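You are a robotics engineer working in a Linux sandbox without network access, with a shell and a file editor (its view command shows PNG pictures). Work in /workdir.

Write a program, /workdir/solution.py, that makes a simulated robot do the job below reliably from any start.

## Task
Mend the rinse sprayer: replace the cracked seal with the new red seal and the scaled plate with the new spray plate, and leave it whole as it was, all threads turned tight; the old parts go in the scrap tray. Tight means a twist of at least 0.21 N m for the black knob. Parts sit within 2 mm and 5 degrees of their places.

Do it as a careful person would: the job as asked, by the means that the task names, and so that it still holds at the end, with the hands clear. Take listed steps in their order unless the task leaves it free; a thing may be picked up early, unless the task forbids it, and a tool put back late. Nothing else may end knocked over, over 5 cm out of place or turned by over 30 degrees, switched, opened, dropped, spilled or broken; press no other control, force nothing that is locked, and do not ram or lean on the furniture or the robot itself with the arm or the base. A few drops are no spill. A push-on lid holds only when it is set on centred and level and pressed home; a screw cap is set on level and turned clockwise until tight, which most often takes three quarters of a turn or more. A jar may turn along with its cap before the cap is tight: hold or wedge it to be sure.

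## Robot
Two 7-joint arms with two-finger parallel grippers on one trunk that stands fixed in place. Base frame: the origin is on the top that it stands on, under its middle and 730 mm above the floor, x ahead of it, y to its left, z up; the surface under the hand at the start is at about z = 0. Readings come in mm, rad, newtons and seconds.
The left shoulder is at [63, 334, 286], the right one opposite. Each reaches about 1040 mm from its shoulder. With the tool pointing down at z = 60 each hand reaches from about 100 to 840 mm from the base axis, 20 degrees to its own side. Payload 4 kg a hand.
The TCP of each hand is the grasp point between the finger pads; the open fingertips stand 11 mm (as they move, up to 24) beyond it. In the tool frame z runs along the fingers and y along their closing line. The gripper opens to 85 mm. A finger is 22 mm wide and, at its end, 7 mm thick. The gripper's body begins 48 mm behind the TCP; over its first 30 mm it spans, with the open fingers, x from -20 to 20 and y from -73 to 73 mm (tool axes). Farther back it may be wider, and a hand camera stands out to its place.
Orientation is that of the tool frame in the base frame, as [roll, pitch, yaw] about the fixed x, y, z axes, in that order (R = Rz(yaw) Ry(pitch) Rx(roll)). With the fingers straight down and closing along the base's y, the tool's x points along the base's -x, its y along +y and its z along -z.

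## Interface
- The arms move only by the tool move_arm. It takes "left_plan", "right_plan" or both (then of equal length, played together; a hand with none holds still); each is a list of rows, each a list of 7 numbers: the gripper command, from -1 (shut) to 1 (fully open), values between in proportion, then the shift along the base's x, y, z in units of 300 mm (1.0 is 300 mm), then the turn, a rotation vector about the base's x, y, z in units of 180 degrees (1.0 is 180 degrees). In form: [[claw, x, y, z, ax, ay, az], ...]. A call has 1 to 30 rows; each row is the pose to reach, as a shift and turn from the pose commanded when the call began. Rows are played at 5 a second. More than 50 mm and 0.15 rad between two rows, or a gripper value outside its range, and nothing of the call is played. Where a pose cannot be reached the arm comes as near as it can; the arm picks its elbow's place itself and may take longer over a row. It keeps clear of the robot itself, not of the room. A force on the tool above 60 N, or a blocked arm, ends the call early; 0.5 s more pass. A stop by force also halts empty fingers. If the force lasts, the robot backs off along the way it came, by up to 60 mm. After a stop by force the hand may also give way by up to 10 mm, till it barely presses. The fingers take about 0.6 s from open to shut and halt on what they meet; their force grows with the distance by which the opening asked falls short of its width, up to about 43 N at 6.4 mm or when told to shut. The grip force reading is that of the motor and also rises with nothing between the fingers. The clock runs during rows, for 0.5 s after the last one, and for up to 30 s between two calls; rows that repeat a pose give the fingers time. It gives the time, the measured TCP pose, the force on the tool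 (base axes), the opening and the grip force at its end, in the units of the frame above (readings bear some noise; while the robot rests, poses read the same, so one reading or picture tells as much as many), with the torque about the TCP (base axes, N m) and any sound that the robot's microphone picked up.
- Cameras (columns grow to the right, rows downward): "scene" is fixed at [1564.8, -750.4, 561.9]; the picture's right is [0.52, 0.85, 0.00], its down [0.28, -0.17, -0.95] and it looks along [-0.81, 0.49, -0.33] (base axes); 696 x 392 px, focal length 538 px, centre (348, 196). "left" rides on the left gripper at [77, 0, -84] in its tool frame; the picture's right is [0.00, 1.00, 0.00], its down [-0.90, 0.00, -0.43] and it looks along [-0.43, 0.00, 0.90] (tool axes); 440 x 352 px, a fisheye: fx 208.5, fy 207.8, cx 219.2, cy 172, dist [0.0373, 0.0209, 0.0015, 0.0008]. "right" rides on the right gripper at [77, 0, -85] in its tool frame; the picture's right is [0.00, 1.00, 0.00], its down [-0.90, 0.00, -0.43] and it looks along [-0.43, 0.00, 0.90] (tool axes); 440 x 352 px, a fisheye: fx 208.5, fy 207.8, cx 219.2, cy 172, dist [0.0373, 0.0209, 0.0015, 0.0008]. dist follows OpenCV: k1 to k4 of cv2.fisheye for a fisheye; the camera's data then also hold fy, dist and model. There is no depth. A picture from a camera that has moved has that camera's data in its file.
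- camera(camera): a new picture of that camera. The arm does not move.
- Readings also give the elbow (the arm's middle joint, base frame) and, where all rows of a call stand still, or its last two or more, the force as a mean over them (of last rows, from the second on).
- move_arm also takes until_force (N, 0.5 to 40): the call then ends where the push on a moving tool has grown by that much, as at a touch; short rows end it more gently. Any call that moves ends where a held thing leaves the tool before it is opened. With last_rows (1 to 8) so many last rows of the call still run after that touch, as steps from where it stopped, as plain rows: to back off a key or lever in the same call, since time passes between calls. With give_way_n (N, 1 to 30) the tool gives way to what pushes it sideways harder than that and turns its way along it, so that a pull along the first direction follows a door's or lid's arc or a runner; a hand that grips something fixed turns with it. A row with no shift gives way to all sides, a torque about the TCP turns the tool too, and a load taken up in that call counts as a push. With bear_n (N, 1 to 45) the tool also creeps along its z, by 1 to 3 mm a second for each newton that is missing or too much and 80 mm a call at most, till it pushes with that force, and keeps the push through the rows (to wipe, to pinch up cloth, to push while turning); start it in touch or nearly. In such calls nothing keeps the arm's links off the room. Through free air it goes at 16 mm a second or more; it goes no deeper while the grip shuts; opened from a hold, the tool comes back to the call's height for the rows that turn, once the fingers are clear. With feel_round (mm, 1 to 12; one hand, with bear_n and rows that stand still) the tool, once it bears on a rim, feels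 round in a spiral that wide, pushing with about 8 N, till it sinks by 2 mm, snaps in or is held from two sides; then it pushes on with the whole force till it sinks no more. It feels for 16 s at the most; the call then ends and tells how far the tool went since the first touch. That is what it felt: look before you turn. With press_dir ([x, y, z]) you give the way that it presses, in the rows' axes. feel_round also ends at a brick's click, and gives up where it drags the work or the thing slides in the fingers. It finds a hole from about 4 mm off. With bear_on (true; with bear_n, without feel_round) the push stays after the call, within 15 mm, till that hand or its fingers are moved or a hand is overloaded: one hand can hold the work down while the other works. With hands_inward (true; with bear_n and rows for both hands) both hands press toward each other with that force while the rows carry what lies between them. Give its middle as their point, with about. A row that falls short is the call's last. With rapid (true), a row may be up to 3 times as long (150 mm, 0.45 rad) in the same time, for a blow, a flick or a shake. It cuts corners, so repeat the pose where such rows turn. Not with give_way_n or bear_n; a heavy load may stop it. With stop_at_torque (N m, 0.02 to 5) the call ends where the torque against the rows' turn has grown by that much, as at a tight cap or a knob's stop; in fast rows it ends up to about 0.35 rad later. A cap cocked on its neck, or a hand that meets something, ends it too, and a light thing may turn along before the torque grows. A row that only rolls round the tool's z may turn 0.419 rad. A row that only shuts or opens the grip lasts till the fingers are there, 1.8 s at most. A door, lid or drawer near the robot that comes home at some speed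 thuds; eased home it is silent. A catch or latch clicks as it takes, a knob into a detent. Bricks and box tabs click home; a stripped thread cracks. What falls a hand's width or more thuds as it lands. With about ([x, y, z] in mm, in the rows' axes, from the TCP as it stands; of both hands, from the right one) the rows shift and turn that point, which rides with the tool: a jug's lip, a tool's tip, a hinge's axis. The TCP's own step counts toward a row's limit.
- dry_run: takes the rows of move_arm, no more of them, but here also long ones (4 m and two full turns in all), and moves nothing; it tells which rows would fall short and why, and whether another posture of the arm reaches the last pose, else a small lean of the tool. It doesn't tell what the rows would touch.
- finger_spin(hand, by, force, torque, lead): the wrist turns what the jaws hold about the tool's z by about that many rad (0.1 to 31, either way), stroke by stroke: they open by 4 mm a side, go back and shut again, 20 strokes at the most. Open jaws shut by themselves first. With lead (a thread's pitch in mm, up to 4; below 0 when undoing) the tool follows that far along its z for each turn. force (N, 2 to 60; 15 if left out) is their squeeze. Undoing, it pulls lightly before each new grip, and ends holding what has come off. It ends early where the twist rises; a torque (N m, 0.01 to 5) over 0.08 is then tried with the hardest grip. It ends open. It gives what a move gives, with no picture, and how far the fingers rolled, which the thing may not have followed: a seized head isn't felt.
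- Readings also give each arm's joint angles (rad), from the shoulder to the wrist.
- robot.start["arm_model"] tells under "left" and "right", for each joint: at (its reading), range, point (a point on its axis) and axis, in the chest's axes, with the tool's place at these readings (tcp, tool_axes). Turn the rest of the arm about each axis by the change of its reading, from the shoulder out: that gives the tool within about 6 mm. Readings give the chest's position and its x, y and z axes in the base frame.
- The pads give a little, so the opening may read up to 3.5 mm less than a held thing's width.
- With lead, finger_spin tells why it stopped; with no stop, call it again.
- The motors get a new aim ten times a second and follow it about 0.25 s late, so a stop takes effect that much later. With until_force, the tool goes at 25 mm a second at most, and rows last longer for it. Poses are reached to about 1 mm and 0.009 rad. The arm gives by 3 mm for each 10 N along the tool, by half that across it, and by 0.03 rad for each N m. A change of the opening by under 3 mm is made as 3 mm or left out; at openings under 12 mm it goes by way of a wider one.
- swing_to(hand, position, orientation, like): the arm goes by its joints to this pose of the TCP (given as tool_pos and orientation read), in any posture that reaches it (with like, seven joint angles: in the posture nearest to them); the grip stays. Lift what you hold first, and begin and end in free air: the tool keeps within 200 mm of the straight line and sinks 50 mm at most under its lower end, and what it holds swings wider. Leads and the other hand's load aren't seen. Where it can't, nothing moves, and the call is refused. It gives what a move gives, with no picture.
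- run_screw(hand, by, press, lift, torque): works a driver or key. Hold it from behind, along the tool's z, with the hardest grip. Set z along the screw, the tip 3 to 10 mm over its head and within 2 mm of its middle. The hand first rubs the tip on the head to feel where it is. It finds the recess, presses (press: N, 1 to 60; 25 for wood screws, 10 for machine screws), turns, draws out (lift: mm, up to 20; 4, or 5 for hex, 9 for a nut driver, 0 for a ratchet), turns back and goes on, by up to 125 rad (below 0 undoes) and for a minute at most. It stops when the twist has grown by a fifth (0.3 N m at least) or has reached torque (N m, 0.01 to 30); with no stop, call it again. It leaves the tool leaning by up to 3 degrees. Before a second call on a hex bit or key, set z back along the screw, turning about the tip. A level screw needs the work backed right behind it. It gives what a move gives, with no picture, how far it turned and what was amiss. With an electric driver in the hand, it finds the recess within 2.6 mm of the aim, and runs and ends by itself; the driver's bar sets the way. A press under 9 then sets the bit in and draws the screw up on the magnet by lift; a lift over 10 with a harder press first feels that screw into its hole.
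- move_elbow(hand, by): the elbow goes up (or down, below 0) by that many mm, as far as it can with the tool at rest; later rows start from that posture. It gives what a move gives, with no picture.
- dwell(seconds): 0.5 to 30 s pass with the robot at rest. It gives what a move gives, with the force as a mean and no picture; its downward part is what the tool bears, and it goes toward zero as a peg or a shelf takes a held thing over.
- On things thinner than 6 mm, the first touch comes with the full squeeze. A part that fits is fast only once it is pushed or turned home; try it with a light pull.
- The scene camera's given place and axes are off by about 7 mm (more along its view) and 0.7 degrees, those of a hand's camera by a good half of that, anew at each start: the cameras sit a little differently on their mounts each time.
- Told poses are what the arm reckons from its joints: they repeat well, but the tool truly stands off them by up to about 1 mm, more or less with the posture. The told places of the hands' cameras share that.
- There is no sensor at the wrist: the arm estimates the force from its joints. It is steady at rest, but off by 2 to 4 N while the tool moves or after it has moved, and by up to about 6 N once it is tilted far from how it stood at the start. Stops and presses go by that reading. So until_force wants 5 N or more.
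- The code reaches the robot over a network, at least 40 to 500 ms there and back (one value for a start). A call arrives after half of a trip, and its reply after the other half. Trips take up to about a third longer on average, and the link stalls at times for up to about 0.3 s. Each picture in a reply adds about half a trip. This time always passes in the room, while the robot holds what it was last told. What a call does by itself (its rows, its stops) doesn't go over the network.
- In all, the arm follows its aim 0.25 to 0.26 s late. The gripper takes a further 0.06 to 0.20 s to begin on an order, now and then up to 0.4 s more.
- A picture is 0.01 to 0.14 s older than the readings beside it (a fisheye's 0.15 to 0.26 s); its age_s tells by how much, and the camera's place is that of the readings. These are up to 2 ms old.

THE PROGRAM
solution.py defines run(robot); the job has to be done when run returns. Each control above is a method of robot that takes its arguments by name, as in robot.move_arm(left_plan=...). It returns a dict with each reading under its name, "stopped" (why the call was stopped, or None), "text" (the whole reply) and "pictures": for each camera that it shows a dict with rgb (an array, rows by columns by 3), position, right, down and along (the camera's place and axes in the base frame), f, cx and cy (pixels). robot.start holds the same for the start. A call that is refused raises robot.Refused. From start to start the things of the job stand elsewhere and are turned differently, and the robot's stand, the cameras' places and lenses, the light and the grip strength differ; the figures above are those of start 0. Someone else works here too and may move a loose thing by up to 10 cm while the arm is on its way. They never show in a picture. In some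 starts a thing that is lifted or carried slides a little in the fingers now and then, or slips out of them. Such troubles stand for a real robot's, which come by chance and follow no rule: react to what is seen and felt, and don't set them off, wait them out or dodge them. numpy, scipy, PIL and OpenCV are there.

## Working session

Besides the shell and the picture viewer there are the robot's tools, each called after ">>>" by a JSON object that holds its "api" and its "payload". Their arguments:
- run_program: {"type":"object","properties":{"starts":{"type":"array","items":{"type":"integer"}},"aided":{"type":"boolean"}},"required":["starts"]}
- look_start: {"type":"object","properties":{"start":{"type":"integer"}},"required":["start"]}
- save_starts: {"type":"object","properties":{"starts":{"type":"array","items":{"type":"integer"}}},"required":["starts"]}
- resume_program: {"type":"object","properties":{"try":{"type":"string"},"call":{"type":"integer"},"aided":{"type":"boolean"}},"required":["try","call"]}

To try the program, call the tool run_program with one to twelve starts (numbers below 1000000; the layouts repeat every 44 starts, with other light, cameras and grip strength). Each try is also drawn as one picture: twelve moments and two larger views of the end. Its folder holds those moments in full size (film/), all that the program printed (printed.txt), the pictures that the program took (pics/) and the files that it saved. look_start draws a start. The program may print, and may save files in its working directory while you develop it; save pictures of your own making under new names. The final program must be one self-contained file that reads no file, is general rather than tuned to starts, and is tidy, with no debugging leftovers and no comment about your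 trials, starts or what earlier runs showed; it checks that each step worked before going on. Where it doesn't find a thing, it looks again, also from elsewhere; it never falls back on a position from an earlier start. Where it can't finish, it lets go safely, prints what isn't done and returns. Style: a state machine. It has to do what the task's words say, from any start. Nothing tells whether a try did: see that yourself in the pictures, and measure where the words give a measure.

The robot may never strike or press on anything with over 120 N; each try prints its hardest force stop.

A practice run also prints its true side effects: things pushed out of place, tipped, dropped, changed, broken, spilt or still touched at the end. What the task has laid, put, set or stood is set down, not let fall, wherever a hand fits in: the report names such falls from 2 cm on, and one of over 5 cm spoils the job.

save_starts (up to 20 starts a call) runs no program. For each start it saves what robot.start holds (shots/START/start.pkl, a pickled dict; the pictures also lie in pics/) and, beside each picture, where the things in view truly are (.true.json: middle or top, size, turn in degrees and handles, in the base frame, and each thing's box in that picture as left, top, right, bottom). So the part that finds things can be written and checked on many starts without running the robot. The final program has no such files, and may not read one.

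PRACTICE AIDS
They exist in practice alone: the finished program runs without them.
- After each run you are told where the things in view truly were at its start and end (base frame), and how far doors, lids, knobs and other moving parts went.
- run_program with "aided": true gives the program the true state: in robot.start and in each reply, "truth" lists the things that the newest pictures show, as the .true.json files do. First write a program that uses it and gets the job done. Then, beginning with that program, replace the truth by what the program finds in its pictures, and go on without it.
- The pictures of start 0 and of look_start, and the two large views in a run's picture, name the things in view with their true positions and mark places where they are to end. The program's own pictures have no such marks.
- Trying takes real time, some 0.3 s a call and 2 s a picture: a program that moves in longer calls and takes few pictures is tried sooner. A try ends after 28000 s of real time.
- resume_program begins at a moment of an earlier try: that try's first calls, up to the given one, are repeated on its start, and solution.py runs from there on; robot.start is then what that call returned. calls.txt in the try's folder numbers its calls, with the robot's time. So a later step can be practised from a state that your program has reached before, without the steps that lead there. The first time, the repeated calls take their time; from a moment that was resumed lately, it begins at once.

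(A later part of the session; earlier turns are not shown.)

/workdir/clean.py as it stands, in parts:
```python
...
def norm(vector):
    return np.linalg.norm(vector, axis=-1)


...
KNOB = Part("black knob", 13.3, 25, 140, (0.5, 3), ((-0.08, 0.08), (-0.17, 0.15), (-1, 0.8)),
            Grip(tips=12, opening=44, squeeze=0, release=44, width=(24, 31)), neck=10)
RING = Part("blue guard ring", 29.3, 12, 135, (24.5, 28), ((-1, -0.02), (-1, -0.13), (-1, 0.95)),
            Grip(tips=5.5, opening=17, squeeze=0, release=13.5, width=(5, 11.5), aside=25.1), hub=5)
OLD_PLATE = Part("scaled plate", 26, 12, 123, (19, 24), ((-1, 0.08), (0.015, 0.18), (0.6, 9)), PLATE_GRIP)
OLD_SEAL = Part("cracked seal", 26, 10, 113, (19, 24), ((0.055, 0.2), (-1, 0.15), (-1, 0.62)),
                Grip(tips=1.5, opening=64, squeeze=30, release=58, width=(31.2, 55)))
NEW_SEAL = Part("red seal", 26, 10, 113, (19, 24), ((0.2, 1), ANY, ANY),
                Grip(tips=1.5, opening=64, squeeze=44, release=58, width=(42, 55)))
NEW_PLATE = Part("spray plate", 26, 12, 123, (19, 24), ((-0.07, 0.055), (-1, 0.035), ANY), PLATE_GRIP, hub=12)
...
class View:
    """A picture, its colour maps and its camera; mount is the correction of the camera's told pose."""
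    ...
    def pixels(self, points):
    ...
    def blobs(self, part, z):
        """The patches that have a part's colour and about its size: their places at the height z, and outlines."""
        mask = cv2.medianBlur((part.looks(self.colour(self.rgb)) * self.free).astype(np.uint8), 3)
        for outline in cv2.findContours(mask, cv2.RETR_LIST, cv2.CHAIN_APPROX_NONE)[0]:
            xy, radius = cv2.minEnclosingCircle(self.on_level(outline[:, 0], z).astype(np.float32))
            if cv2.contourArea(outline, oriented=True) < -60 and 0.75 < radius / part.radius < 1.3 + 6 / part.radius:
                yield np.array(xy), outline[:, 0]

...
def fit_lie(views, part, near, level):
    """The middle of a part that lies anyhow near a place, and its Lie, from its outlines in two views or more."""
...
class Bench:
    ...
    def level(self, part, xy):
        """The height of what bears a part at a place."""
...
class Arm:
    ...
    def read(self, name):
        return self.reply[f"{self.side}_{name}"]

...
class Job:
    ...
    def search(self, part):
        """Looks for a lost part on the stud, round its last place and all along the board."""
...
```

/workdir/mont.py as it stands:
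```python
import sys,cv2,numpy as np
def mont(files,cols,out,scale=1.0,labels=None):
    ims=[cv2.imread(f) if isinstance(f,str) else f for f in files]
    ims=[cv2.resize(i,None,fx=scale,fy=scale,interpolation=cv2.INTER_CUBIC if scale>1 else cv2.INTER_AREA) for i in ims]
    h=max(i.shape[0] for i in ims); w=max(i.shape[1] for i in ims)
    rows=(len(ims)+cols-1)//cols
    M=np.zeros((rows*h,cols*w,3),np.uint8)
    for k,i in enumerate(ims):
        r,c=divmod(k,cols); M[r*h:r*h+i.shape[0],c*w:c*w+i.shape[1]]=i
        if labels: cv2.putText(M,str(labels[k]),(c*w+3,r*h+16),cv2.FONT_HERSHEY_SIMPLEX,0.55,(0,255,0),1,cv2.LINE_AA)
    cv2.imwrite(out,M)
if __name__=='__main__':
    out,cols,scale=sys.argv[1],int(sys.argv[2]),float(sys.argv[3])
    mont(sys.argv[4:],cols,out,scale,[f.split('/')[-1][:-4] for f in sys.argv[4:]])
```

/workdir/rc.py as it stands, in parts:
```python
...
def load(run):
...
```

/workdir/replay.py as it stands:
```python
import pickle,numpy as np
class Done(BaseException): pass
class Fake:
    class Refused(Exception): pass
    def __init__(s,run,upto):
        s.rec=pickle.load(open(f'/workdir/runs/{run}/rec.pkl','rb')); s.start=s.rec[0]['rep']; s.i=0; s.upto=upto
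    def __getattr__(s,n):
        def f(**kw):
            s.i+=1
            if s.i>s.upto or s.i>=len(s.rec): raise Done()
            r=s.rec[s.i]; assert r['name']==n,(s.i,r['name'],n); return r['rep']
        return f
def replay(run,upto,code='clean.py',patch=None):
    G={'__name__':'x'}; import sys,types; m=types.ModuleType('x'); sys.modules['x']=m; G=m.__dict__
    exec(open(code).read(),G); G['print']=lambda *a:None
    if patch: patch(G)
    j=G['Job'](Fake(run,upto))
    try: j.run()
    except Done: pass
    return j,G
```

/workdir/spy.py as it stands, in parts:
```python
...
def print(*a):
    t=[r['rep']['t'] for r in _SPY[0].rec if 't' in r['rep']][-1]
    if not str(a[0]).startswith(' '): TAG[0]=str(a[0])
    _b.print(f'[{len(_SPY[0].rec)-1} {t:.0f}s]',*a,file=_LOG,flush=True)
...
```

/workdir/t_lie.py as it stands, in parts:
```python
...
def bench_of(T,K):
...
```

>>> {"api": "run_program", "payload": {"starts": [176,177,179,181,183,185,186,187,192,200,205,208], "aided": true}}

```text
start 176: the program ran to its end; ended at 1311 s after 602 calls; force stops 0; side effects: spray plate old was dropped, not set down; picture: runs/016_start176/film.png
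truly, at the start (base frame, mm): rinse sprayer middle [655.0, -242.0, 85.0], turned -11.0 degrees; red seal middle [854.0, -109.0, 13.0], turned 71.0 degrees; spray plate middle [688.0, -120.0, 14.0], turned -89.0 degrees; blue guard ring middle [655.0, -242.0, 141.0], turned -11.0 degrees; black knob middle [655.0, -242.0, 152.0], turned -11.0 degrees; cracked seal middle [655.0, -242.0, 118.0], turned -11.0 degrees; scaled plate middle [655.0, -242.0, 129.0], turned -11.0 degrees; scrap tray top [310.0, -200.0, 12.0], turned 0.0 degrees; sprayer leaflet middle [576.0, 146.0, 133.0], turned 16.0 degrees; yellow prep board middle [610.0, -200.0, 4.0], turned 0.0 degrees; scrap tray middle [310.0, -200.0, 21.0], turned 0.0 degrees
truly, at the end (base frame, mm): rinse sprayer middle [655.0, -242.0, 85.0], turned -11.0 degrees; red seal middle [854.0, -109.0, 13.0], turned 71.0 degrees; spray plate middle [648.0, -104.0, 14.0], turned -104.0 degrees; blue guard ring middle [480.0, -297.0, 14.0], turned -42.0 degrees; black knob middle [553.0, -104.0, 21.0], turned 17.0 degrees; cracked seal middle [322.0, -173.0, 17.0], turned -176.0 degrees; scaled plate middle [359.0, -231.0, 18.0], turned -30.0 degrees; scrap tray top [310.0, -200.0, 12.0], turned 0.0 degrees; scrap tray middle [310.0, -200.0, 21.0], turned 0.0 degrees; yellow prep board middle [610.0, -200.0, 4.0], turned 0.0 degrees
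[591 1294s]   RESULT ok blue guard ring n=7 [480, -296, 182] tilt 0

start 177: the program ran to its end; ended at 1461 s after 711 calls; force stops 0; side effects: spray plate is still touched; spray plate old was dropped, not set down; picture: runs/016_start177/film.png
truly, at the start (base frame, mm): rinse sprayer middle [630.0, 267.0, 85.0], turned -148.0 degrees; red seal middle [588.0, 109.0, 13.0], turned -179.0 degrees; spray plate middle [429.0, 148.0, 14.0], turned 47.0 degrees; blue guard ring middle [630.0, 267.0, 141.0], turned -148.0 degrees; black knob middle [630.0, 267.0, 152.0], turned -148.0 degrees; cracked seal middle [630.0, 267.0, 118.0], turned -148.0 degrees; scaled plate middle [630.0, 267.0, 129.0], turned -148.0 degrees; scrap tray top [890.0, 200.0, 12.0], turned -180.0 degrees; sprayer leaflet middle [525.0, -133.0, 133.0], turned 171.0 degrees
truly, at the end (base frame, mm): rinse sprayer middle [630.0, 267.0, 85.0], turned -148.0 degrees; red seal middle [588.0, 109.0, 13.0], turned -179.0 degrees; spray plate middle [712.0, 271.0, 211.0], turned 62.0 degrees; blue guard ring middle [360.0, 180.0, 14.0], turned -72.0 degrees; black knob middle [449.0, 298.0, 22.0], turned -142.0 degrees; cracked seal middle [630.0, 267.0, 118.0], turned -148.0 degrees; scaled plate middle [949.0, 232.0, 18.0], turned 106.0 degrees; scrap tray top [906.0, 202.0, 12.0], turned 174.0 degrees; yellow prep board middle [590.0, 200.0, 4.0], turned -180.0 degrees; scrap tray middle [906.0, 202.0, 21.0], turned 174.0 degrees
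[711 1461s]  ABORT time

start 179: the program ran to its end; ended at 1478 s after 713 calls; force stops 0; side effects: spray guard is still touched; picture: runs/016_start179/film.png
truly, at the start (base frame, mm): rinse sprayer middle [519.0, 54.0, 85.0], turned 27.0 degrees; red seal middle [715.0, 94.0, 13.0], turned -7.0 degrees; spray plate middle [440.0, 185.0, 14.0], turned -26.0 degrees; blue guard ring middle [519.0, 54.0, 141.0], turned 27.0 degrees; black knob middle [519.0, 54.0, 152.0], turned 27.0 degrees; cracked seal middle [519.0, 54.0, 118.0], turned 27.0 degrees; scaled plate middle [519.0, 54.0, 129.0], turned 27.0 degrees; scrap tray top [301.0, -113.0, 12.0], turned 45.0 degrees; sprayer leaflet middle [284.0, 298.0, 133.0], turned 44.0 degrees; scrap tray middle [301.0, -113.0, 21.0], turned 45.0 degrees
truly, at the end (base frame, mm): rinse sprayer middle [519.0, 54.0, 85.0], turned 27.0 degrees; red seal middle [715.0, 94.0, 13.0], turned -7.0 degrees; spray plate middle [573.0, 110.0, 30.0], turned -93.0 degrees; blue guard ring middle [361.0, 52.0, 183.0], turned -84.0 degrees; black knob middle [527.0, -71.0, 22.0], turned -55.0 degrees; cracked seal middle [279.0, -125.0, 17.0], turned 23.0 degrees; scaled plate middle [342.0, -104.0, 18.0], turned 96.0 degrees; scrap tray top [300.0, -113.0, 12.0], turned 45.0 degrees; sprayer leaflet middle [284.0, 298.0, 133.0], turned 44.0 degrees; scrap tray middle [300.0, -113.0, 21.0], turned 45.0 degrees; yellow prep board middle [515.0, 98.0, 4.0], turned 45.0 degrees; teal prep board middle [453.0, 127.0, -226.0], turned 45.0 degrees
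[713 1478s]  ABORT time

start 181: the program ran to its end; ended at 1455 s after 622 calls; force stops 0; side effects: none; picture: runs/016_start181/film.png
truly, at the start (base frame, mm): rinse sprayer middle [447.0, -2.0, 85.0], turned 94.0 degrees; red seal middle [654.0, 140.0, 13.0], turned -142.0 degrees; spray plate middle [413.0, 132.0, 14.0], turned 51.0 degrees; blue guard ring middle [447.0, -2.0, 141.0], turned 94.0 degrees; black knob middle [447.0, -2.0, 152.0], turned 94.0 degrees; cracked seal middle [447.0, -2.0, 118.0], turned 94.0 degrees; scaled plate middle [447.0, -2.0, 129.0], turned 94.0 degrees; scrap tray top [500.0, -290.0, 12.0], turned 90.0 degrees; scrap tray middle [500.0, -290.0, 21.0], turned 90.0 degrees; sprayer leaflet middle [182.0, 15.0, 133.0], turned 93.0 degrees; yellow prep board middle [500.0, 10.0, 4.0], turned 90.0 degrees
truly, at the end (base frame, mm): rinse sprayer middle [446.0, -2.0, 85.0], turned 94.0 degrees; red seal middle [654.0, 140.0, 13.0], turned -142.0 degrees; spray plate middle [520.0, -45.0, 25.0], turned 79.0 degrees; blue guard ring middle [304.0, 109.0, 11.0], turned -156.0 degrees; black knob middle [519.0, 154.0, 22.0], turned 73.0 degrees; cracked seal middle [500.0, -264.0, 17.0], turned 128.0 degrees; scaled plate middle [524.0, -324.0, 18.0], turned 29.0 degrees; scrap tray top [500.0, -290.0, 12.0], turned 90.0 degrees; yellow prep board middle [500.0, 10.0, 4.0], turned 90.0 degrees; sprayer leaflet middle [182.0, 15.0, 133.0], turned 93.0 degrees; scrap tray middle [500.0, -290.0, 21.0], turned 90.0 degrees; teal prep board middle [430.0, 10.0, -226.0], turned 90.0 degrees; brown carton back bottom flap middle [529.0, 85.0, -210.0], turned to 0.0 degrees (shut 90.0, open 0.0);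 brown carton front bottom flap middle [529.0, -85.0, -220.0], turned to 0.0 degrees (shut 90.0, open 0.0); brown carton left bottom flap middle [525.0, -120.0, -213.0], turned to 0.0 degrees (shut 90.0, open 0.0); brown carton right bottom flap middle [525.0, 120.0, -217.0], turned to -0.0 degrees (shut 90.0, open 0.0)
truly, parts that move: brown carton back bottom flap turns from 90 (shut) to 0 (open) degrees: 0 at the start, 0 to 0 on the way, 0 at the end; brown carton right bottom flap turns from 90 (shut) to 0 (open) degrees: -0 at the start, -0 to -0 on the way, -0 at the end; brown carton left bottom flap turns from 90 (shut) to 0 (open) degrees: 0 at the start, 0 to 0 on the way, 0 at the end; brown carton front bottom flap turns from 90 (shut) to 0 (open) degrees: 0 at the start, 0 to 0 on the way, 0 at the end
[622 1455s]  ABORT too many troubles

start 183: the program ran to its end; ended at 1456 s after 675 calls; force stops 0; side effects: spray knob is still touched; pressed on rack with the arm or base; picture: runs/016_start183/film.png
truly, at the start (base frame, mm): rinse sprayer middle [443.0, -41.0, 85.0], turned 62.0 degrees; red seal middle [586.0, -69.0, 13.0], turned -115.0 degrees; spray plate middle [439.0, 112.0, 14.0], turned -48.0 degrees; blue guard ring middle [443.0, -41.0, 141.0], turned 62.0 degrees; black knob middle [443.0, -41.0, 152.0], turned 62.0 degrees; cracked seal middle [443.0, -41.0, 118.0], turned 62.0 degrees; scaled plate middle [443.0, -41.0, 129.0], turned 62.0 degrees; scrap tray top [492.0, -380.0, 12.0], turned 90.0 degrees; sprayer leaflet middle [180.0, -22.0, 133.0], turned 90.0 degrees; scrap tray middle [492.0, -380.0, 21.0], turned 90.0 degrees; yellow prep board middle [494.0, -80.0, 4.0], turned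 90.0 degrees
truly, at the end (base frame, mm): rinse sprayer middle [443.0, -41.0, 85.0], turned 62.0 degrees; red seal middle [586.0, -69.0, 13.0], turned -115.0 degrees; spray plate middle [523.0, 107.0, 34.0], turned -161.0 degrees; blue guard ring middle [544.0, -174.0, 14.0], turned 63.0 degrees; black knob middle [405.0, 138.0, 199.0], turned 46.0 degrees; cracked seal middle [443.0, -41.0, 118.0], turned 63.0 degrees; scaled plate middle [443.0, -41.0, 129.0], turned 63.0 degrees; scrap tray top [492.0, -380.0, 12.0], turned 90.0 degrees; sprayer leaflet middle [180.0, -22.0, 133.0], turned 90.0 degrees; yellow prep board middle [494.0, -80.0, 4.0], turned 90.0 degrees; scrap tray middle [492.0, -380.0, 21.0], turned 90.0 degrees
[675 1456s]  ABORT too many troubles

start 185: the program ran to its end; ended at 1385 s after 660 calls; force stops 0; side effects: none; picture: runs/016_start185/film.png
truly, at the start (base frame, mm): rinse sprayer middle [486.0, 173.0, 85.0], turned 71.0 degrees; red seal middle [634.0, 274.0, 13.0], turned -2.0 degrees; spray plate middle [570.0, 369.0, 14.0], turned 53.0 degrees; blue guard ring middle [486.0, 173.0, 141.0], turned 71.0 degrees; black knob middle [486.0, 173.0, 152.0], turned 71.0 degrees; cracked seal middle [486.0, 173.0, 118.0], turned 71.0 degrees; scaled plate middle [486.0, 173.0, 129.0], turned 71.0 degrees; scrap tray top [489.0, -173.0, 12.0], turned 90.0 degrees; sprayer leaflet middle [202.0, 45.0, 133.0], turned 90.0 degrees; yellow prep board middle [490.0, 127.0, 4.0], turned 90.0 degrees; scrap tray middle [489.0, -173.0, 21.0], turned 90.0 degrees
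truly, at the end (base frame, mm): rinse sprayer middle [486.0, 173.0, 85.0], turned 71.0 degrees; red seal middle [634.0, 274.0, 13.0], turned -2.0 degrees; spray plate middle [557.0, 180.0, 28.0], turned 0.0 degrees; blue guard ring middle [395.0, 178.0, 22.0], turned 130.0 degrees; black knob middle [572.0, -256.0, 22.0], turned 162.0 degrees; cracked seal middle [485.0, -132.0, 17.0], turned 169.0 degrees; scaled plate middle [514.0, -185.0, 18.0], turned -92.0 degrees; scrap tray top [489.0, -173.0, 12.0], turned 90.0 degrees; sprayer leaflet middle [202.0, 45.0, 133.0], turned 90.0 degrees; yellow prep board middle [490.0, 127.0, 4.0], turned 90.0 degrees; scrap tray middle [489.0, -173.0, 21.0], turned 90.0 degrees
truly, parts that move: brown carton back bottom flap turns from 90 (shut) to 0 (open) degrees: 0 at the start, 0 to 0 on the way, 0 at the end; brown carton front bottom flap turns from 90 (shut) to 0 (open) degrees: 0 at the start, 0 to 0 on the way, 0 at the end; brown carton left bottom flap turns from 90 (shut) to 0 (open) degrees: 0 at the start, 0 to 0 on the way, 0 at the end
[660 1385s]   RESULT FAIL blue guard ring [395, 178, 22] tilt 164

start 186: the program ran to its end; ended at 1457 s after 637 calls; force stops 0; side effects: none; picture: runs/016_start186/film.png
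truly, at the start (base frame, mm): rinse sprayer middle [570.0, 240.0, 85.0], turned -153.0 degrees; red seal middle [392.0, 97.0, 13.0], turned -46.0 degrees; spray plate middle [401.0, 277.0, 14.0], turned 41.0 degrees; blue guard ring middle [570.0, 240.0, 141.0], turned -153.0 degrees; black knob middle [570.0, 240.0, 152.0], turned -153.0 degrees; cracked seal middle [570.0, 240.0, 118.0], turned -153.0 degrees; scaled plate middle [570.0, 240.0, 129.0], turned -153.0 degrees; scrap tray top [890.0, 200.0, 12.0], turned -180.0 degrees; sprayer leaflet middle [534.0, -138.0, 133.0], turned -173.0 degrees; yellow prep board middle [590.0, 200.0, 4.0], turned -180.0 degrees
truly, at the end (base frame, mm): rinse sprayer middle [570.0, 240.0, 85.0], turned -153.0 degrees; red seal middle [392.0, 97.0, 13.0], turned -46.0 degrees; spray plate middle [523.0, 154.0, 33.0], turned 115.0 degrees; blue guard ring middle [358.0, 268.0, 14.0], turned 78.0 degrees; black knob middle [564.0, 134.0, 22.0], turned 91.0 degrees; cracked seal middle [570.0, 240.0, 118.0], turned -153.0 degrees; scaled plate middle [855.0, 188.0, 18.0], turned -171.0 degrees; scrap tray top [890.0, 200.0, 12.0], turned 180.0 degrees; yellow prep board middle [590.0, 200.0, 4.0], turned -180.0 degrees; red tape gun middle [295.0, 131.0, -193.0], turned -90.0 degrees; brown carton right bottom flap middle [480.0, 225.0, -217.0], turned to -0.0 degrees (shut 90.0, open 0.0); brown carton back bottom flap middle [515.0, 229.0, -210.0], turned to 0.0 degrees (shut 90.0, open 0.0)
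truly, parts that move: brown carton back bottom flap turns from 90 (shut) to 0 (open) degrees: 0 at the start, 0 to 0 on the way, 0 at the end; brown carton right bottom flap turns from 90 (shut) to 0 (open) degrees: -0 at the start, -0 to -0 on the way, -0 at the end; brown carton front bottom flap turns from 90 (shut) to 0 (open) degrees: 0 at the start, 0 to 0 on the way, 0 at the end; brown carton left bottom flap turns from 90 (shut) to 0 (open) degrees: 0 at the start, 0 to 0 on the way, 0 at the end
[637 1457s]  ABORT time

start 187: the program ran to its end; ended at 1322 s after 604 calls; force stops 0; side effects: none; picture: runs/016_start187/film.png
truly, at the start (base frame, mm): rinse sprayer middle [494.0, -88.0, 85.0], turned 111.0 degrees; red seal middle [617.0, 241.0, 13.0], turned -123.0 degrees; spray plate middle [438.0, 49.0, 14.0], turned -162.0 degrees; blue guard ring middle [494.0, -88.0, 141.0], turned 111.0 degrees; black knob middle [494.0, -88.0, 152.0], turned 111.0 degrees; cracked seal middle [494.0, -88.0, 118.0], turned 111.0 degrees; scaled plate middle [494.0, -88.0, 129.0], turned 111.0 degrees; scrap tray top [500.0, -290.0, 12.0], turned 90.0 degrees; scrap tray middle [500.0, -290.0, 21.0], turned 90.0 degrees; sprayer leaflet middle [184.0, 34.0, 133.0], turned 93.0 degrees; yellow prep board middle [500.0, 10.0, 4.0], turned 90.0 degrees
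truly, at the end (base frame, mm): rinse sprayer middle [494.0, -88.0, 85.0], turned 111.0 degrees; red seal middle [617.0, 241.0, 13.0], turned -123.0 degrees; spray plate middle [434.0, -127.0, 26.0], turned 101.0 degrees; blue guard ring middle [484.0, 180.0, 14.0], turned -122.0 degrees; black knob middle [411.0, 56.0, 22.0], turned 65.0 degrees; cracked seal middle [517.0, -253.0, 17.0], turned 102.0 degrees; scaled plate middle [473.0, -335.0, 18.0], turned -18.0 degrees; scrap tray top [499.0, -295.0, 12.0], turned 89.0 degrees; scrap tray middle [499.0, -295.0, 21.0], turned 89.0 degrees; yellow prep board middle [500.0, 10.0, 4.0], turned 90.0 degrees; sprayer leaflet middle [184.0, 34.0, 133.0], turned 93.0 degrees
[604 1322s]   RESULT ok cracked seal n=4 [517, -253, 17] tilt 0

start 192: the program ran to its end; ended at 1458 s after 625 calls; force stops 0; side effects: spray knob on the floor; spray seal old is still touched; picture: runs/016_start192/film.png
truly, at the start (base frame, mm): rinse sprayer middle [659.0, 173.0, 85.0], turned 147.0 degrees; red seal middle [309.0, 146.0, 13.0], turned -99.0 degrees; spray plate middle [434.0, 134.0, 14.0], turned 115.0 degrees; blue guard ring middle [659.0, 173.0, 141.0], turned 147.0 degrees; black knob middle [659.0, 173.0, 152.0], turned 147.0 degrees; cracked seal middle [659.0, 173.0, 118.0], turned 147.0 degrees; scaled plate middle [659.0, 173.0, 129.0], turned 147.0 degrees; scrap tray top [883.0, 192.0, 12.0], turned 180.0 degrees; sprayer leaflet middle [556.0, -138.0, 133.0], turned -176.0 degrees; yellow prep board middle [583.0, 194.0, 4.0], turned 180.0 degrees
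truly, at the end (base frame, mm): rinse sprayer middle [659.0, 173.0, 85.0], turned 147.0 degrees; red seal middle [309.0, 146.0, 13.0], turned -99.0 degrees; spray plate middle [601.0, 117.0, 23.0], turned 15.0 degrees; blue guard ring middle [512.0, 272.0, 14.0], turned 128.0 degrees; cracked seal middle [663.0, 248.0, 207.0], turned 171.0 degrees; scaled plate middle [839.0, 172.0, 18.0], turned 121.0 degrees; scrap tray top [884.0, 189.0, 12.0], turned 180.0 degrees; yellow prep board middle [583.0, 194.0, 4.0], turned 180.0 degrees; scrap tray middle [884.0, 189.0, 21.0], turned 180.0 degrees; sprayer leaflet middle [556.0, -138.0, 133.0], turned -176.0 degrees; brown carton left bottom flap middle [720.0, 225.0, -213.0], turned to 0.0 degrees (shut 90.0, open 0.0)
truly, parts that move: brown carton front bottom flap turns from 90 (shut) to 0 (open) degrees: 0 at the start, 0 to 0 on the way, 0 at the end; brown carton left bottom flap turns from 90 (shut) to 0 (open) degrees: 0 at the start, 0 to 0 on the way, 0 at the end
[625 1457s]  ABORT time

start 200: the program ran to its end; ended at 1440 s after 720 calls; force stops 0; side effects: spray plate old was dropped, not set down; picture: runs/016_start200/film.png
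truly, at the start (base frame, mm): rinse sprayer middle [598.0, -157.0, 85.0], turned 3.0 degrees; red seal middle [824.0, -251.0, 13.0], turned 36.0 degrees; spray plate middle [772.0, -349.0, 14.0], turned -160.0 degrees; blue guard ring middle [598.0, -157.0, 141.0], turned 3.0 degrees; black knob middle [598.0, -157.0, 152.0], turned 3.0 degrees; cracked seal middle [598.0, -157.0, 118.0], turned 3.0 degrees; scaled plate middle [598.0, -157.0, 129.0], turned 3.0 degrees; scrap tray top [333.0, -197.0, 12.0], turned 0.0 degrees; sprayer leaflet middle [609.0, 138.0, 133.0], turned 13.0 degrees
truly, at the end (base frame, mm): rinse sprayer middle [598.0, -157.0, 85.0], turned 3.0 degrees; red seal middle [824.0, -251.0, 13.0], turned 36.0 degrees; spray plate middle [564.0, -217.0, 30.0], turned 155.0 degrees; blue guard ring middle [472.0, -306.0, 14.0], turned 88.0 degrees; black knob middle [631.0, -300.0, 22.0], turned 21.0 degrees; cracked seal middle [345.0, -227.0, 17.0], turned 86.0 degrees; scaled plate middle [363.0, -169.0, 18.0], turned -47.0 degrees; scrap tray top [333.0, -197.0, 12.0], turned 0.0 degrees; scrap tray middle [333.0, -197.0, 21.0], turned 0.0 degrees; yellow prep board middle [633.0, -197.0, 4.0], turned 0.0 degrees; brown carton left bottom flap middle [480.0, -225.0, -213.0], turned to 0.0 degrees (shut 90.0, open 0.0); brown carton front bottom flap middle [515.0, -229.0, -220.0], turned to 0.0 degrees (shut 90.0, open 0.0)
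truly, parts that move: brown carton left bottom flap turns from 90 (shut) to 0 (open) degrees: 0 at the start, 0 to 0 on the way, 0 at the end; brown carton front bottom flap turns from 90 (shut) to 0 (open) degrees: 0 at the start, 0 to 0 on the way, 0 at the end; brown carton back bottom flap turns from 90 (shut) to 0 (open) degrees: 0 at the start, 0 to 0 on the way, 0 at the end; brown carton right bottom flap turns from 90 (shut) to 0 (open) degrees: -0 at the start, -0 to -0 on the way, -0 at the end
[720 1440s]   RESULT FAIL blue guard ring [472, -306, 14] tilt 0

start 205: the program ran to its end; ended at 1480 s after 700 calls; force stops 0; side effects: spray guard on the floor; spray seal old is still touched; picture: runs/016_start205/film.png
truly, at the start (base frame, mm): rinse sprayer middle [428.0, 73.0, 85.0], turned 50.0 degrees; red seal middle [583.0, 103.0, 13.0], turned -127.0 degrees; spray plate middle [500.0, 240.0, 14.0], turned 59.0 degrees; blue guard ring middle [428.0, 73.0, 141.0], turned 50.0 degrees; black knob middle [428.0, 73.0, 152.0], turned 50.0 degrees; cracked seal middle [428.0, 73.0, 118.0], turned 50.0 degrees; scaled plate middle [428.0, 73.0, 129.0], turned 50.0 degrees; scrap tray top [282.0, -133.0, 12.0], turned 45.0 degrees; sprayer leaflet middle [233.0, 263.0, 133.0], turned 43.0 degrees; scrap tray middle [282.0, -133.0, 21.0], turned 45.0 degrees
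truly, at the end (base frame, mm): rinse sprayer middle [428.0, 73.0, 85.0], turned 50.0 degrees; red seal middle [583.0, 103.0, 13.0], turned -127.0 degrees; spray plate middle [510.0, 219.0, 34.0], turned 153.0 degrees; black knob middle [342.0, -194.0, 22.0], turned -80.0 degrees; cracked seal middle [428.0, 73.0, 183.0], turned 50.0 degrees; scaled plate middle [270.0, -180.0, 18.0], turned -5.0 degrees; scrap tray top [282.0, -133.0, 12.0], turned 45.0 degrees; yellow prep board middle [495.0, 78.0, 4.0], turned 45.0 degrees; sprayer leaflet middle [233.0, 263.0, 133.0], turned 43.0 degrees; scrap tray middle [282.0, -133.0, 21.0], turned 45.0 degrees; brown carton left wall middle [364.0, 32.0, -213.0], turned to 2.0 degrees (shut 90.0, open 0.0); brown carton middle [389.0, 57.0, -220.0], turned 45.0 degrees; brown carton left bottom flap middle [428.0, -32.0, -213.0], turned to 0.0 degrees (shut 90.0, open 0.0); brown carton front bottom flap middle [455.0, -10.0, -220.0], turned to 0.0 degrees (shut 90.0, open 0.0); teal prep board middle [453.0, 127.0, -226.0], turned 45.0 degrees; brown carton back wall middle [509.0, 177.0, -210.0], turned to 178.0 degrees (shut 90.0, open 0.0)
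truly, parts that move: brown carton left wall turns from 90 (shut) to 0 (open) degrees: 2 at the start, 2 to 2 on the way, 2 at the end; brown carton back wall turns from 90 (shut) to 0 (open) degrees: 178 at the start, 178 to 178 on the way, 178 at the end; brown carton left bottom flap turns from 90 (shut) to 0 (open) degrees: 0 at the start, 0 to 0 on the way, 0 at the end; brown carton front bottom flap turns from 90 (shut) to 0 (open) degrees: 0 at the start, 0 to 0 on the way, 0 at the end; brown carton back bottom flap turns from 90 (shut) to 0 (open) degrees: 0 at the start, 0 to 0 on the way, 0 at the end; brown carton right bottom flap turns from 90 (shut) to 0 (open) degrees: -0 at the start, -0 to -0 on the way, -0 at the end
[700 1480s]  ABORT time

start 208: the program ran to its end; ended at 1467 s after 628 calls; force stops 0; side effects: none; picture: runs/016_start208/film.png
truly, at the start (base frame, mm): rinse sprayer middle [449.0, 35.0, 85.0], turned 15.0 degrees; red seal middle [716.0, 152.0, 13.0], turned -56.0 degrees; spray plate middle [585.0, 124.0, 14.0], turned -108.0 degrees; blue guard ring middle [449.0, 35.0, 141.0], turned 15.0 degrees; black knob middle [449.0, 35.0, 152.0], turned 15.0 degrees; cracked seal middle [449.0, 35.0, 118.0], turned 15.0 degrees; scaled plate middle [449.0, 35.0, 129.0], turned 15.0 degrees; scrap tray top [283.0, -127.0, 12.0], turned 45.0 degrees; sprayer leaflet middle [239.0, 261.0, 133.0], turned 50.0 degrees; yellow prep board middle [496.0, 85.0, 4.0], turned 45.0 degrees; scrap tray middle [283.0, -127.0, 21.0], turned 45.0 degrees
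truly, at the end (base frame, mm): rinse sprayer middle [449.0, 35.0, 85.0], turned 15.0 degrees; red seal middle [716.0, 152.0, 13.0], turned -56.0 degrees; spray plate middle [506.0, 13.0, 30.0], turned -103.0 degrees; blue guard ring middle [545.0, 229.0, 14.0], turned 125.0 degrees; black knob middle [554.0, 231.0, 26.0], turned 90.0 degrees; cracked seal middle [449.0, 36.0, 118.0], turned 15.0 degrees; scaled plate middle [308.0, -132.0, 18.0], turned -31.0 degrees; scrap tray top [283.0, -127.0, 12.0], turned 45.0 degrees; yellow prep board middle [496.0, 85.0, 4.0], turned 45.0 degrees; scrap tray middle [283.0, -127.0, 21.0], turned 45.0 degrees; sprayer leaflet middle [239.0, 261.0, 133.0], turned 50.0 degrees
[628 1466s]  ABORT too many troubles
```

```bash
cd /workdir; cat > dr.py <<'E'
import sys,glob,re
AB={'search':'S','examine':'E','fetch':'F','set aside':'A','scrap':'C','fit':'T','lift off':'L','unscrew':'U'}
def short(t):
    for a,b in (('not in the fingers','slip'),('no room or reach','ROOM'),('is not seen','UNSEEN'),('not found','NOTFOUND'),('met something above','MET'),('did not close','NOCLOSE'),('not between','NOTBETW'),('in the way','INWAY'),('no bare','NOBARE'),('falls short','SHORT'),('was stopped','STOPPED'),('not in the tray','NOTTRAY')):
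        if a in t: return b
    return t[:30]
for f in sorted(glob.glob(f'runs/{sys.argv[1]}_*/log.txt')):
    cur=None; out=[]
    for l in open(f):
        m=re.match(r'\[(\d+) (\d+)s\] (.*)',l)
        if not m: continue
        i,t,x=int(m[1]),int(m[2]),m[3]
        if 'DROP' in x:
            d=re.search(r'DROP (\w+) (.*)',x); cur=[f"{f.split('start')[1][:3]}@{i} {part[:4] if part[:2]!='bl' else part.split()[-1]} {d[1]} {d[2].replace(', ',',').replace(' tilt ',' t')}:"]; first=True
        elif 'RESULT' in x and cur:
            r=re.search(r'RESULT (\w+).*tilt (\d+)',x); ok=r and r[1]=='ok' and (int(r[2])<8 or part[:2] in('sc','cr'))
            cur.append('=> '+('ok' if ok else 'BAD '+x[x.index('['):] if r else 'BAD'))
            if not ok or len(sys.argv)>2: print(*cur)
            else: out.append(cur[0].split(' ',1)[1].split(' [')[0]+cur[0][cur[0].index(']')+1:-1]+f'/{len(cur)-2}')
            cur=None
        elif x.startswith('  '):
            if cur and not first: cur[-1]+='!'+short(x.strip())
            elif not cur and 'ABORT' not in x: out.append(f'({i} {short(x.strip())})')
            first=False
        else:
            part=x.split(': ')[-1]
            if cur: cur.append(AB.get(x.split(':')[0],x)+(str(i) if x.startswith('exam') else ''))
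    if cur: print(*cur,'=> unfinished')
    print('   ok:',', '.join(out))
E
python3 dr.py 016 | cut -c1-330
```

```text
176@76 spra foot [746,-206,24] t25: S E81 F A E102 F A E123 F A E144 F A => BAD [648, -104, 14] tilt 0
176@250 knob any [402,-306,21] t0: S E255 F A E274 F A E300 F A E319 F A => BAD [553, -104, 21] tilt 0
   ok: ring stud t0/7, scal tray t0/4, ring any t0/4, crac tray t163/4, ring foot t14/7, ring any t0/7
177@227 knob any [405,223,21] t180: S E232 F A!slip S E258 F A!slip S E281 F A E305 => BAD [449, 298, 22] tilt 90
177@321 scal tray [791,221,29] t40: S E334 F C!SHORT C!SHORT C!SHORT C!SHORT C!SHORT C!SHORT C!SHORT C!SHORT C!SHORT C!SHORT C!SHORT C!SHORT C!SHORT C!SHORT C!SHORT C!SHORT C!SHORT C!SHORT C!SHORT C!SHORT C!SHORT C!SHORT C!SHORT C!SHORT C!SHORT C!SHORT C!SHORT C!SHORT C!SHORT C!SHORT C!SHORT C!SHORT C!SHORT C!SHORT C!SHORT C!SHO
177@694 spra any [760,266,14] t0: S E699 F  ABORT time => unfinished
   ok: (68 NOTBETW), spra any t0/7, ring foot t20/7
179@94 knob foot [527,-71,22] t90: S E99 F!NOTBETW F!NOTBETW F!NOTBETW F!NOTBETW F!NOTBETW F!NOTBETW F!NOTBETW F!NOTBETW F!NOTBETW F!NOTBETW F!NOTBETW => BAD [527, -71, 22] tilt 90
179@209 spra foot [573,110,30] t0: S E232!UNSEEN S E272!UNSEEN S E312!UNSEEN S E352!UNSEEN S E392!UNSEEN S E432!UNSEEN S => BAD [573, 110, 30] tilt 0
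   ok: ring foot t0/7, scal tray t180/4, ring any t27/7, crac tray t0/4
181@91 knob foot [591,60,21] t59: S E98 F A E122 F A E141 F A E167 F A => BAD [519, 154, 22] tilt 90
181@280 ring stud [304,109,11] t9: S E287 F!ROOM E293 F!ROOM E299 F!ROOM E305 F!ROOM E311 F!ROOM E317 F!ROOM => BAD [304, 109, 11] tilt 9
181@531 spra foot [520,-45,25] t28: S L!NOCLOSE L!NOCLOSE L!NOCLOSE L!NOCLOSE L!NOCLOSE L!NOCLOSE L!NOCLOSE L!NOCLOSE L!NOCLOSE L!NOCLOSE L!NOCLOSE  ABORT too many troubles => unfinished
   ok: spra any t0/7, scal tray t180/4, (370 MET), spra foot t0/7, crac tray t45/7
183@136 spra any [481,-185,14] t180: S E143 F A E164 F A E198!UNSEEN S!NOTFOUND S E248!UNSEEN S!NOTFOUND S => BAD [523, 107, 34] tilt 90
183@312 knob any [468,153,21] t0: S E319 F A E338 F A!STOPPED A!SHORT A!SHORT A!SHORT A!SHORT A!SHORT A!SHORT A!SHORT A!SHORT A!SHORT A!SHORT A!SHORT A!SHORT A!SHORT A!SHORT A!SHORT A!SHORT A!SHORT A!SHORT A!SHORT A!SHORT A!SHORT A!SHORT A!SHORT A!SHORT A!SHORT A!SHORT A!SHORT A!SHORT A!SHORT A!SHORT A!SHORT A!SHORT A!SHORT  ABO
   ok: (89 NOTBETW), (102 slip)
185@155 knob any [572,-256,22] t90: S E162 F!ROOM E168 F!ROOM E174 F!ROOM E180 F!ROOM E186 F!ROOM E192 F!ROOM => BAD [572, -256, 22] tilt 90
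185@390 spra foot [557,180,28] t35: S E395!SHORT E401!SHORT E407!SHORT E413!SHORT E419!SHORT E425!SHORT E431!SHORT E437!SHORT E443!SHORT E449!SHORT E455!SHORT E461!SHORT => BAD [557, 180, 28] tilt 35
185@583 ring stud [395,178,22] t164: S E588!SHORT E594!SHORT E600!SHORT E606!SHORT E612!SHORT E618!SHORT E624!SHORT E630!SHORT E636!SHORT E642!SHORT E648!SHORT E654!SHORT => BAD [395, 178, 22] tilt 164
   ok: (85 NOTBETW), spra any t0/4, ring foot t19/7, scal tray t180/4, ring any t0/4, (387 SHORT), (473 SHORT), (479 SHORT), (485 SHORT), (491 SHORT), (497 SHORT), (503 SHORT), (509 SHORT), (515 SHORT), (521 SHORT), crac tray t180/4
186@243 knob foot [564,134,22] t90: S E248 F!SHORT E260 F!SHORT E272 F!SHORT E284 F!SHORT E296 F!SHORT E308 F!SHORT => BAD [564, 134, 22] tilt 90
186@372 spra foot [530,156,25] t27: S E377 F!NOCLOSE E392!UNSEEN S E418!UNSEEN S E452!UNSEEN S!NOTFOUND S!NOTFOUND S!NOTFOUND S!NOTFOUND S!NOTFOUND => BAD [523, 154, 33] tilt 90
186@562 ring any [591,293,30] t180: S E567 F A E589 F A E622  ABORT time => unfinished
   ok: spra any t19/9, (167 SHORT), ring any t0/7, scal tray t0/4
187@91 ring stud [523,-15,27] t153: S E96 F!MET E107 F!slip S E128 F A E148 F A E182 => BAD [484, 180, 14] tilt 0
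187@211 spra foot [453,-139,30] t0: S E220!UNSEEN S E246!UNSEEN S E272!UNSEEN S E298!UNSEEN S E324!UNSEEN S E350!UNSEEN S => BAD [453, -139, 30] tilt 0
187@398 knob any [420,-241,21] t0: S E403 F A E424 F A E446 F A E472 F A => BAD [411, 56, 22] tilt 90
   ok: (382 NOTBETW), (498 SHORT), (504 SHORT), (513 slip), scal tray t150/4, crac tray t65/4
192@215 knob foot [611,158,38] t90: S E220 F!NOCLOSE E237!UNSEEN S E265!UNSEEN S E295!UNSEEN S E323!UNSEEN S E353!UNSEEN S => BAD [610, 157, 38] tilt 90
192@395 spra foot [621,115,26] t29: S E400 F!NOCLOSE E415 F!MET E430 F!MET E443 F!MET E456 F!MET E469 F!MET => BAD [601, 117, 23] tilt 22
192@605 crac tray [664,249,26] t148: S E612 F  ABORT time => unfinished
   ok: ring foot t90/10, (163 slip), (192 RESULT ok blue guard ring n=14), scal tray t0/6, ring any t0/4
200@95 spra any [565,-215,30] t0: S E102!UNSEEN S E126!UNSEEN S E150!UNSEEN S E174!UNSEEN S E198!UNSEEN S E222!UNSEEN S => BAD [565, -215, 30] tilt 0
200@258 knob foot [470,-222,22] t90: S E263 F A E287 F A E306 F A E335 F A => BAD [631, -300, 22] tilt 88
200@614 ring foot [517,-140,28] t149: S E619 F!slip S E640 F!NOCLOSE E653 F A E672 F A E705 => BAD [472, -306, 14] tilt 0
   ok: ring any t148/10, scal tray t0/4, ring any t0/7, crac tray t180/4
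205@92 spra any [478,239,14] t180: S E97 F A E128!UNSEEN S!NOTFOUND S E170!UNSEEN S!NOTFOUND S E212!UNSEEN S!NOTFOUND S => BAD [510, 219, 34] tilt 90
205@266 ring any [2011,-7,-700] t90: S!NOTFOUND S!NOTFOUND S!NOTFOUND S!NOTFOUND S!NOTFOUND S!NOTFOUND S!NOTFOUND S!NOTFOUND S!NOTFOUND S!NOTFOUND S!NOTFOUND S E537!UNSEEN => BAD [2932, 92, -700] tilt 90
205@567 knob any [342,-194,22] t90: S E580!UNSEEN S E608 F!ROOM E614 F!ROOM E620 F!ROOM E626 F!ROOM E632 F!ROOM => BAD [342, -194, 22] tilt 90
   ok: scal tray t11/8
208@203 knob any [556,232,30] t133: S E210 F!NOCLOSE E225 F!NOCLOSE E240 F!NOCLOSE E255!UNSEEN S E291!UNSEEN S E329!UNSEEN S => BAD [554, 231, 26] tilt 180
208@421 spra foot [506,13,30] t0: S E440!UNSEEN S E474!UNSEEN S E508!UNSEEN S E542!UNSEEN S E576!UNSEEN S E610!UNSEEN  ABORT too many troubles => unfinished
   ok: ring any t0/4, spra any t0/4, scal tray t180/4
```

```bash
cd /workdir; cat > t_ex.py <<'E'
from replay import *
import sys,glob,re
np.set_printoptions(precision=0,suppress=True,linewidth=200)
# every fit_lie of a batch, replayed from its pictures, against the truth
src=open('t_sp.py').read().split("if __name__")[0]; exec(src)
PARTS={p.name:p for p in [KNOB,RING,OLD_PLATE,OLD_SEAL,NEW_SEAL,NEW_PLATE]}
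def cases(batch):
  for f in sorted(glob.glob(f'runs/{batch}_*/rec.pkl')):
    run=f.split('/')[1]; starts=[(int(m[1]),m[2]) for m in re.finditer(r'\[(\d+) \d+s\] examine: (.*)',open(f'runs/{run}/log.txt').read())]
    rec=pickle.load(open(f,'rb')); seen=[]; K={}
    allv={}
    for i,r in enumerate(rec):
        K.update({t['name']:t for t in r['rep'].get('truth') or [] if 'centre' in t})
        if r['name']=='camera': allv[i]=dict(K)
    for i0,name in starts:
        idx=[i for i in allv if i>i0][:3]
        if len(idx)<3 or any(rec[i]['tag'][:7]!='examine' for i in idx) or idx[-1]>i0+10: continue
        T=allv[idx[-1]]; t=T[name]; key=(name,*np.round(np.array(t['centre'])/3),round(t['tilt']/5))
        if key in seen or t['centre'][2]<0: continue
        seen.append(key); c=rec[idx[0]]['kw']['camera']
        yield run,i0,PARTS[name],[(rec[i]['rep']['pictures'][c],rec[0]['mounts'][c]) for i in idx],T
if __name__=='__main__':
    C=[c for b in sys.argv[1:] for c in cases(b)]
    pickle.dump([(r,i,p.name,v,T) for r,i,p,v,T in C],open('cases.pkl','wb')); print(len(C))
E
python3 t_ex.py 015 016; cat > t_fl.py <<'E'
exec(open('t_lie.py').read().rsplit("if __name__",1)[0])
np.set_printoptions(precision=0,suppress=True,linewidth=200)
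PN={p.name:p for p in PARTS}
for n,(run,i,name,V,T) in enumerate(pickle.load(open('cases.pkl','rb'))):
    p=PN[name]; t=T[name]; c=np.array(t['centre'],float); b=bench_of({},dict(T)); views=[View(*v) for v in V]
    m,lie=fit_lie(views,p,c+[2,-2,0],b.level(p,c[:2]))
    tt=t['tilt'] if p is KNOB else min(t['tilt'],180-t['tilt'])
    s='None' if m is None else f"d{m-c} tilt {np.degrees(lie.tilt):.0f}"
    bad=m is None or abs(np.degrees(lie.tilt)-tt)>14 or norm((m-c)[:2])>(6 if p is KNOB else 3)
    if bad: print(n,run[9:],i,name,c,'t',t['tilt'],'->',s)
print(n+1)
E
time python3 - < t_fl.py
```

```text
128
0 138 40 black knob [465. 146.  22.] t 90 -> d[-2. -4.  1.] tilt 106
1 138 58 black knob [417. 155.  21.] t 0 -> d[-1.  0.  8.] tilt 23
3 171 147 spray plate [706. -83.  14.] t 0 -> d[1. 0. 5.] tilt 18
4 171 164 spray plate [681. -80.  14.] t 0 -> d[ 1. -0.  5.] tilt 18
5 171 183 spray plate [ 464. -294.   14.] t 0 -> None
6 176 81 spray plate [ 746. -206.   24.] t 25 -> None
7 176 102 spray plate [ 645. -106.   14.] t 0 -> d[-1.  0.  5.] tilt 17
8 176 123 spray plate [ 648. -104.   14.] t 0 -> d[-1.  0.  5.] tilt 18
11 176 255 black knob [ 402. -306.   21.] t 0 -> d[-0.  0. 10.] tilt 30
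12 176 274 black knob [ 540. -133.   22.] t 88 -> d[3. 2. 3.] tilt 109
13 176 300 black knob [ 555. -105.   21.] t 0 -> d[-0.  0.  9.] tilt 26
14 176 319 black knob [ 534. -115.   22.] t 90 -> d[3. 3. 3.] tilt 110
21 177 89 spray plate [748. 158.  14.] t 0 -> None
22 177 108 spray plate [483. 155.  14.] t 0 -> None
30 177 699 spray plate [760. 266.  14.] t 0 -> d[-2. -1.  6.] tilt 18
31 179 99 black knob [527. -71.  22.] t 90 -> d[1. 2. 6.] tilt 0
32 179 232 spray plate [573. 110.  30.] t 0 -> None
38 179 681 cracked seal [391. -46.  13.] t 0 -> d[-1. -0.  6.] tilt 17
40 181 122 black knob [528. 180.  21.] t 0 -> d[ 0. -0.  9.] tilt 30
41 181 141 black knob [543. 151.  22.] t 90 -> d[ 4. -1.  2.] tilt 105
42 181 167 black knob [532. 178.  21.] t 0 -> d[ 0. -1. 10.] tilt 31
43 181 209 spray plate [ 334. -211.   14.] t 0 -> None
44 181 230 spray plate [602.  10.  14.] t 0 -> None
47 181 393 spray plate [537. -80.  14.] t 0 -> None
48 181 414 spray plate [602. -14.  14.] t 0 -> None
51 183 111 spray plate [515. 138.  14.] t 0 -> None
52 183 143 spray plate [ 481. -185.   14.] t 180 -> None
53 183 164 spray plate [475. 138.  14.] t 180 -> None
54 183 198 spray plate [523. 107.  34.] t 90 -> None
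55 183 319 black knob [468. 153.  21.] t 0 -> d[ 0. -1.  9.] tilt 32
56 183 338 black knob [394. 150.  22.] t 90 -> d[1. 4. 3.] tilt 105
57 185 106 spray plate [480.  -2.  14.] t 0 -> None
58 185 162 black knob [ 572. -256.   22.] t 90 -> d[2. 4. 2.] tilt 110
64 186 81 spray plate [642. 319.  22.] t 19 -> None
65 186 102 spray plate [372. 298.  14.] t 0 -> d[-2.  0.  5.] tilt 14
69 186 248 black knob [564. 134.  22.] t 90 -> d[4. 0. 4.] tilt 109
70 186 335 scaled plate [698. 223.  14.] t 0 -> d[ 0. -0.  8.] tilt 17
71 186 377 spray plate [530. 156.  25.] t 27 -> None
72 186 392 spray plate [523. 154.  33.] t 90 -> None
80 187 220 spray plate [ 453. -139.   30.] t 0 -> None
81 187 403 black knob [ 420. -241.   21.] t 0 -> None
82 187 424 black knob [405.  42.  21.] t 0 -> d[1. 1. 9.] tilt 31
83 187 446 black knob [415.  67.  22.] t 88 -> d[ 5. -0.  1.] tilt 103
84 187 472 black knob [403.  38.  21.] t 0 -> d[1. 1. 9.] tilt 31
92 192 220 black knob [611. 158.  38.] t 90 -> None
93 192 237 black knob [610. 157.  38.] t 90 -> None
94 192 400 spray plate [621. 115.  26.] t 29 -> None
95 192 415 spray plate [601. 117.  23.] t 22 -> None
99 200 102 spray plate [ 565. -215.   30.] t 0 -> None
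100 200 263 black knob [ 470. -222.   22.] t 90 -> d[3. 1. 3.] tilt 107
101 200 287 black knob [ 651. -293.   21.] t 0 -> d[-1.  1.  9.] tilt 28
102 200 306 black knob [ 639. -299.   22.] t 90 -> d[ 2. -2.  2.] tilt 107
103 200 335 black knob [ 656. -288.   21.] t 0 -> d[-1.  1. 10.] tilt 32
107 200 476 scaled plate [ 363. -169.   18.] t 0 -> d[-2.  1.  6.] tilt 14
111 200 619 blue guard ring [ 517. -140.   28.] t 149 -> None
116 205 97 spray plate [478. 239.  14.] t 180 -> None
117 205 128 spray plate [510. 219.  34.] t 90 -> None
118 205 580 black knob [ 342. -194.   22.] t 90 -> None
119 205 657 scaled plate [185.  39.  11.] t 11 -> d[0. 1. 8.] tilt 26
121 208 156 spray plate [462. 187.  14.] t 0 -> None
122 208 210 black knob [556. 232.  30.] t 133 -> None
123 208 225 black knob [555. 230.  30.] t 156 -> None
124 208 240 black knob [554. 230.  29.] t 160 -> None
125 208 255 black knob [554. 231.  26.] t 180 -> None
126 208 382 scaled plate [272. -95.  18.] t 180 -> None
127 208 440 spray plate [506.  13.  30.] t 0 -> None
128
real	0m29.669s
user	0m29.667s
sys	0m0.263s
```

```bash
cd /workdir; cat > t_show.py <<'E'
exec(open('t_lie.py').read().rsplit("if __name__",1)[0])
from mont import mont
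PN={p.name:p for p in PARTS}; C=pickle.load(open('cases.pkl','rb'))
def show(ns,draw=None,cols=9,half=36,Z=4):
    ims=[];lab=[]
    for n in ns:
        run,i,name,V,T=C[n]; p=PN[name]; c=np.array(T[name]['centre'],float)
        for k,v in enumerate(V):
            v=View(*v); u=np.round(v.pixels(c)).astype(int); im=cv2.copyMakeBorder(v.picture['rgb'][:,:,::-1],60,60,60,60,0)[u[1]+60-half:u[1]+60+half,u[0]+60-half:u[0]+60+half]
            im=cv2.resize(im,None,fx=Z,fy=Z,interpolation=cv2.INTER_CUBIC) if im.size==(2*half)**2*3 else np.zeros((2*half*Z,2*half*Z,3),np.uint8)
            if draw:
                for q in draw(n,k,v,p,c):
                    for x in (np.asarray(q)-u+half+0.5)*Z: cv2.circle(im,(int(x[0]),int(x[1])),1,(255,0,255),-1)
            ims.append(im); lab.append(f"{n} t{T[name]['tilt']}" if k==0 else '')
    mont(ims,cols,'v/a.png',1.0,lab)
E
cat t_show.py - > /tmp/a.py <<'E'
show([11,12,31,7,21,32,54,71,94,92,111,122],lambda n,k,v,p,c:[o for _,o in v.blobs(p,c[2])],cols=6,half=28,Z=4)
E
python3 - < /tmp/a.py
```

```text
(no output)
```

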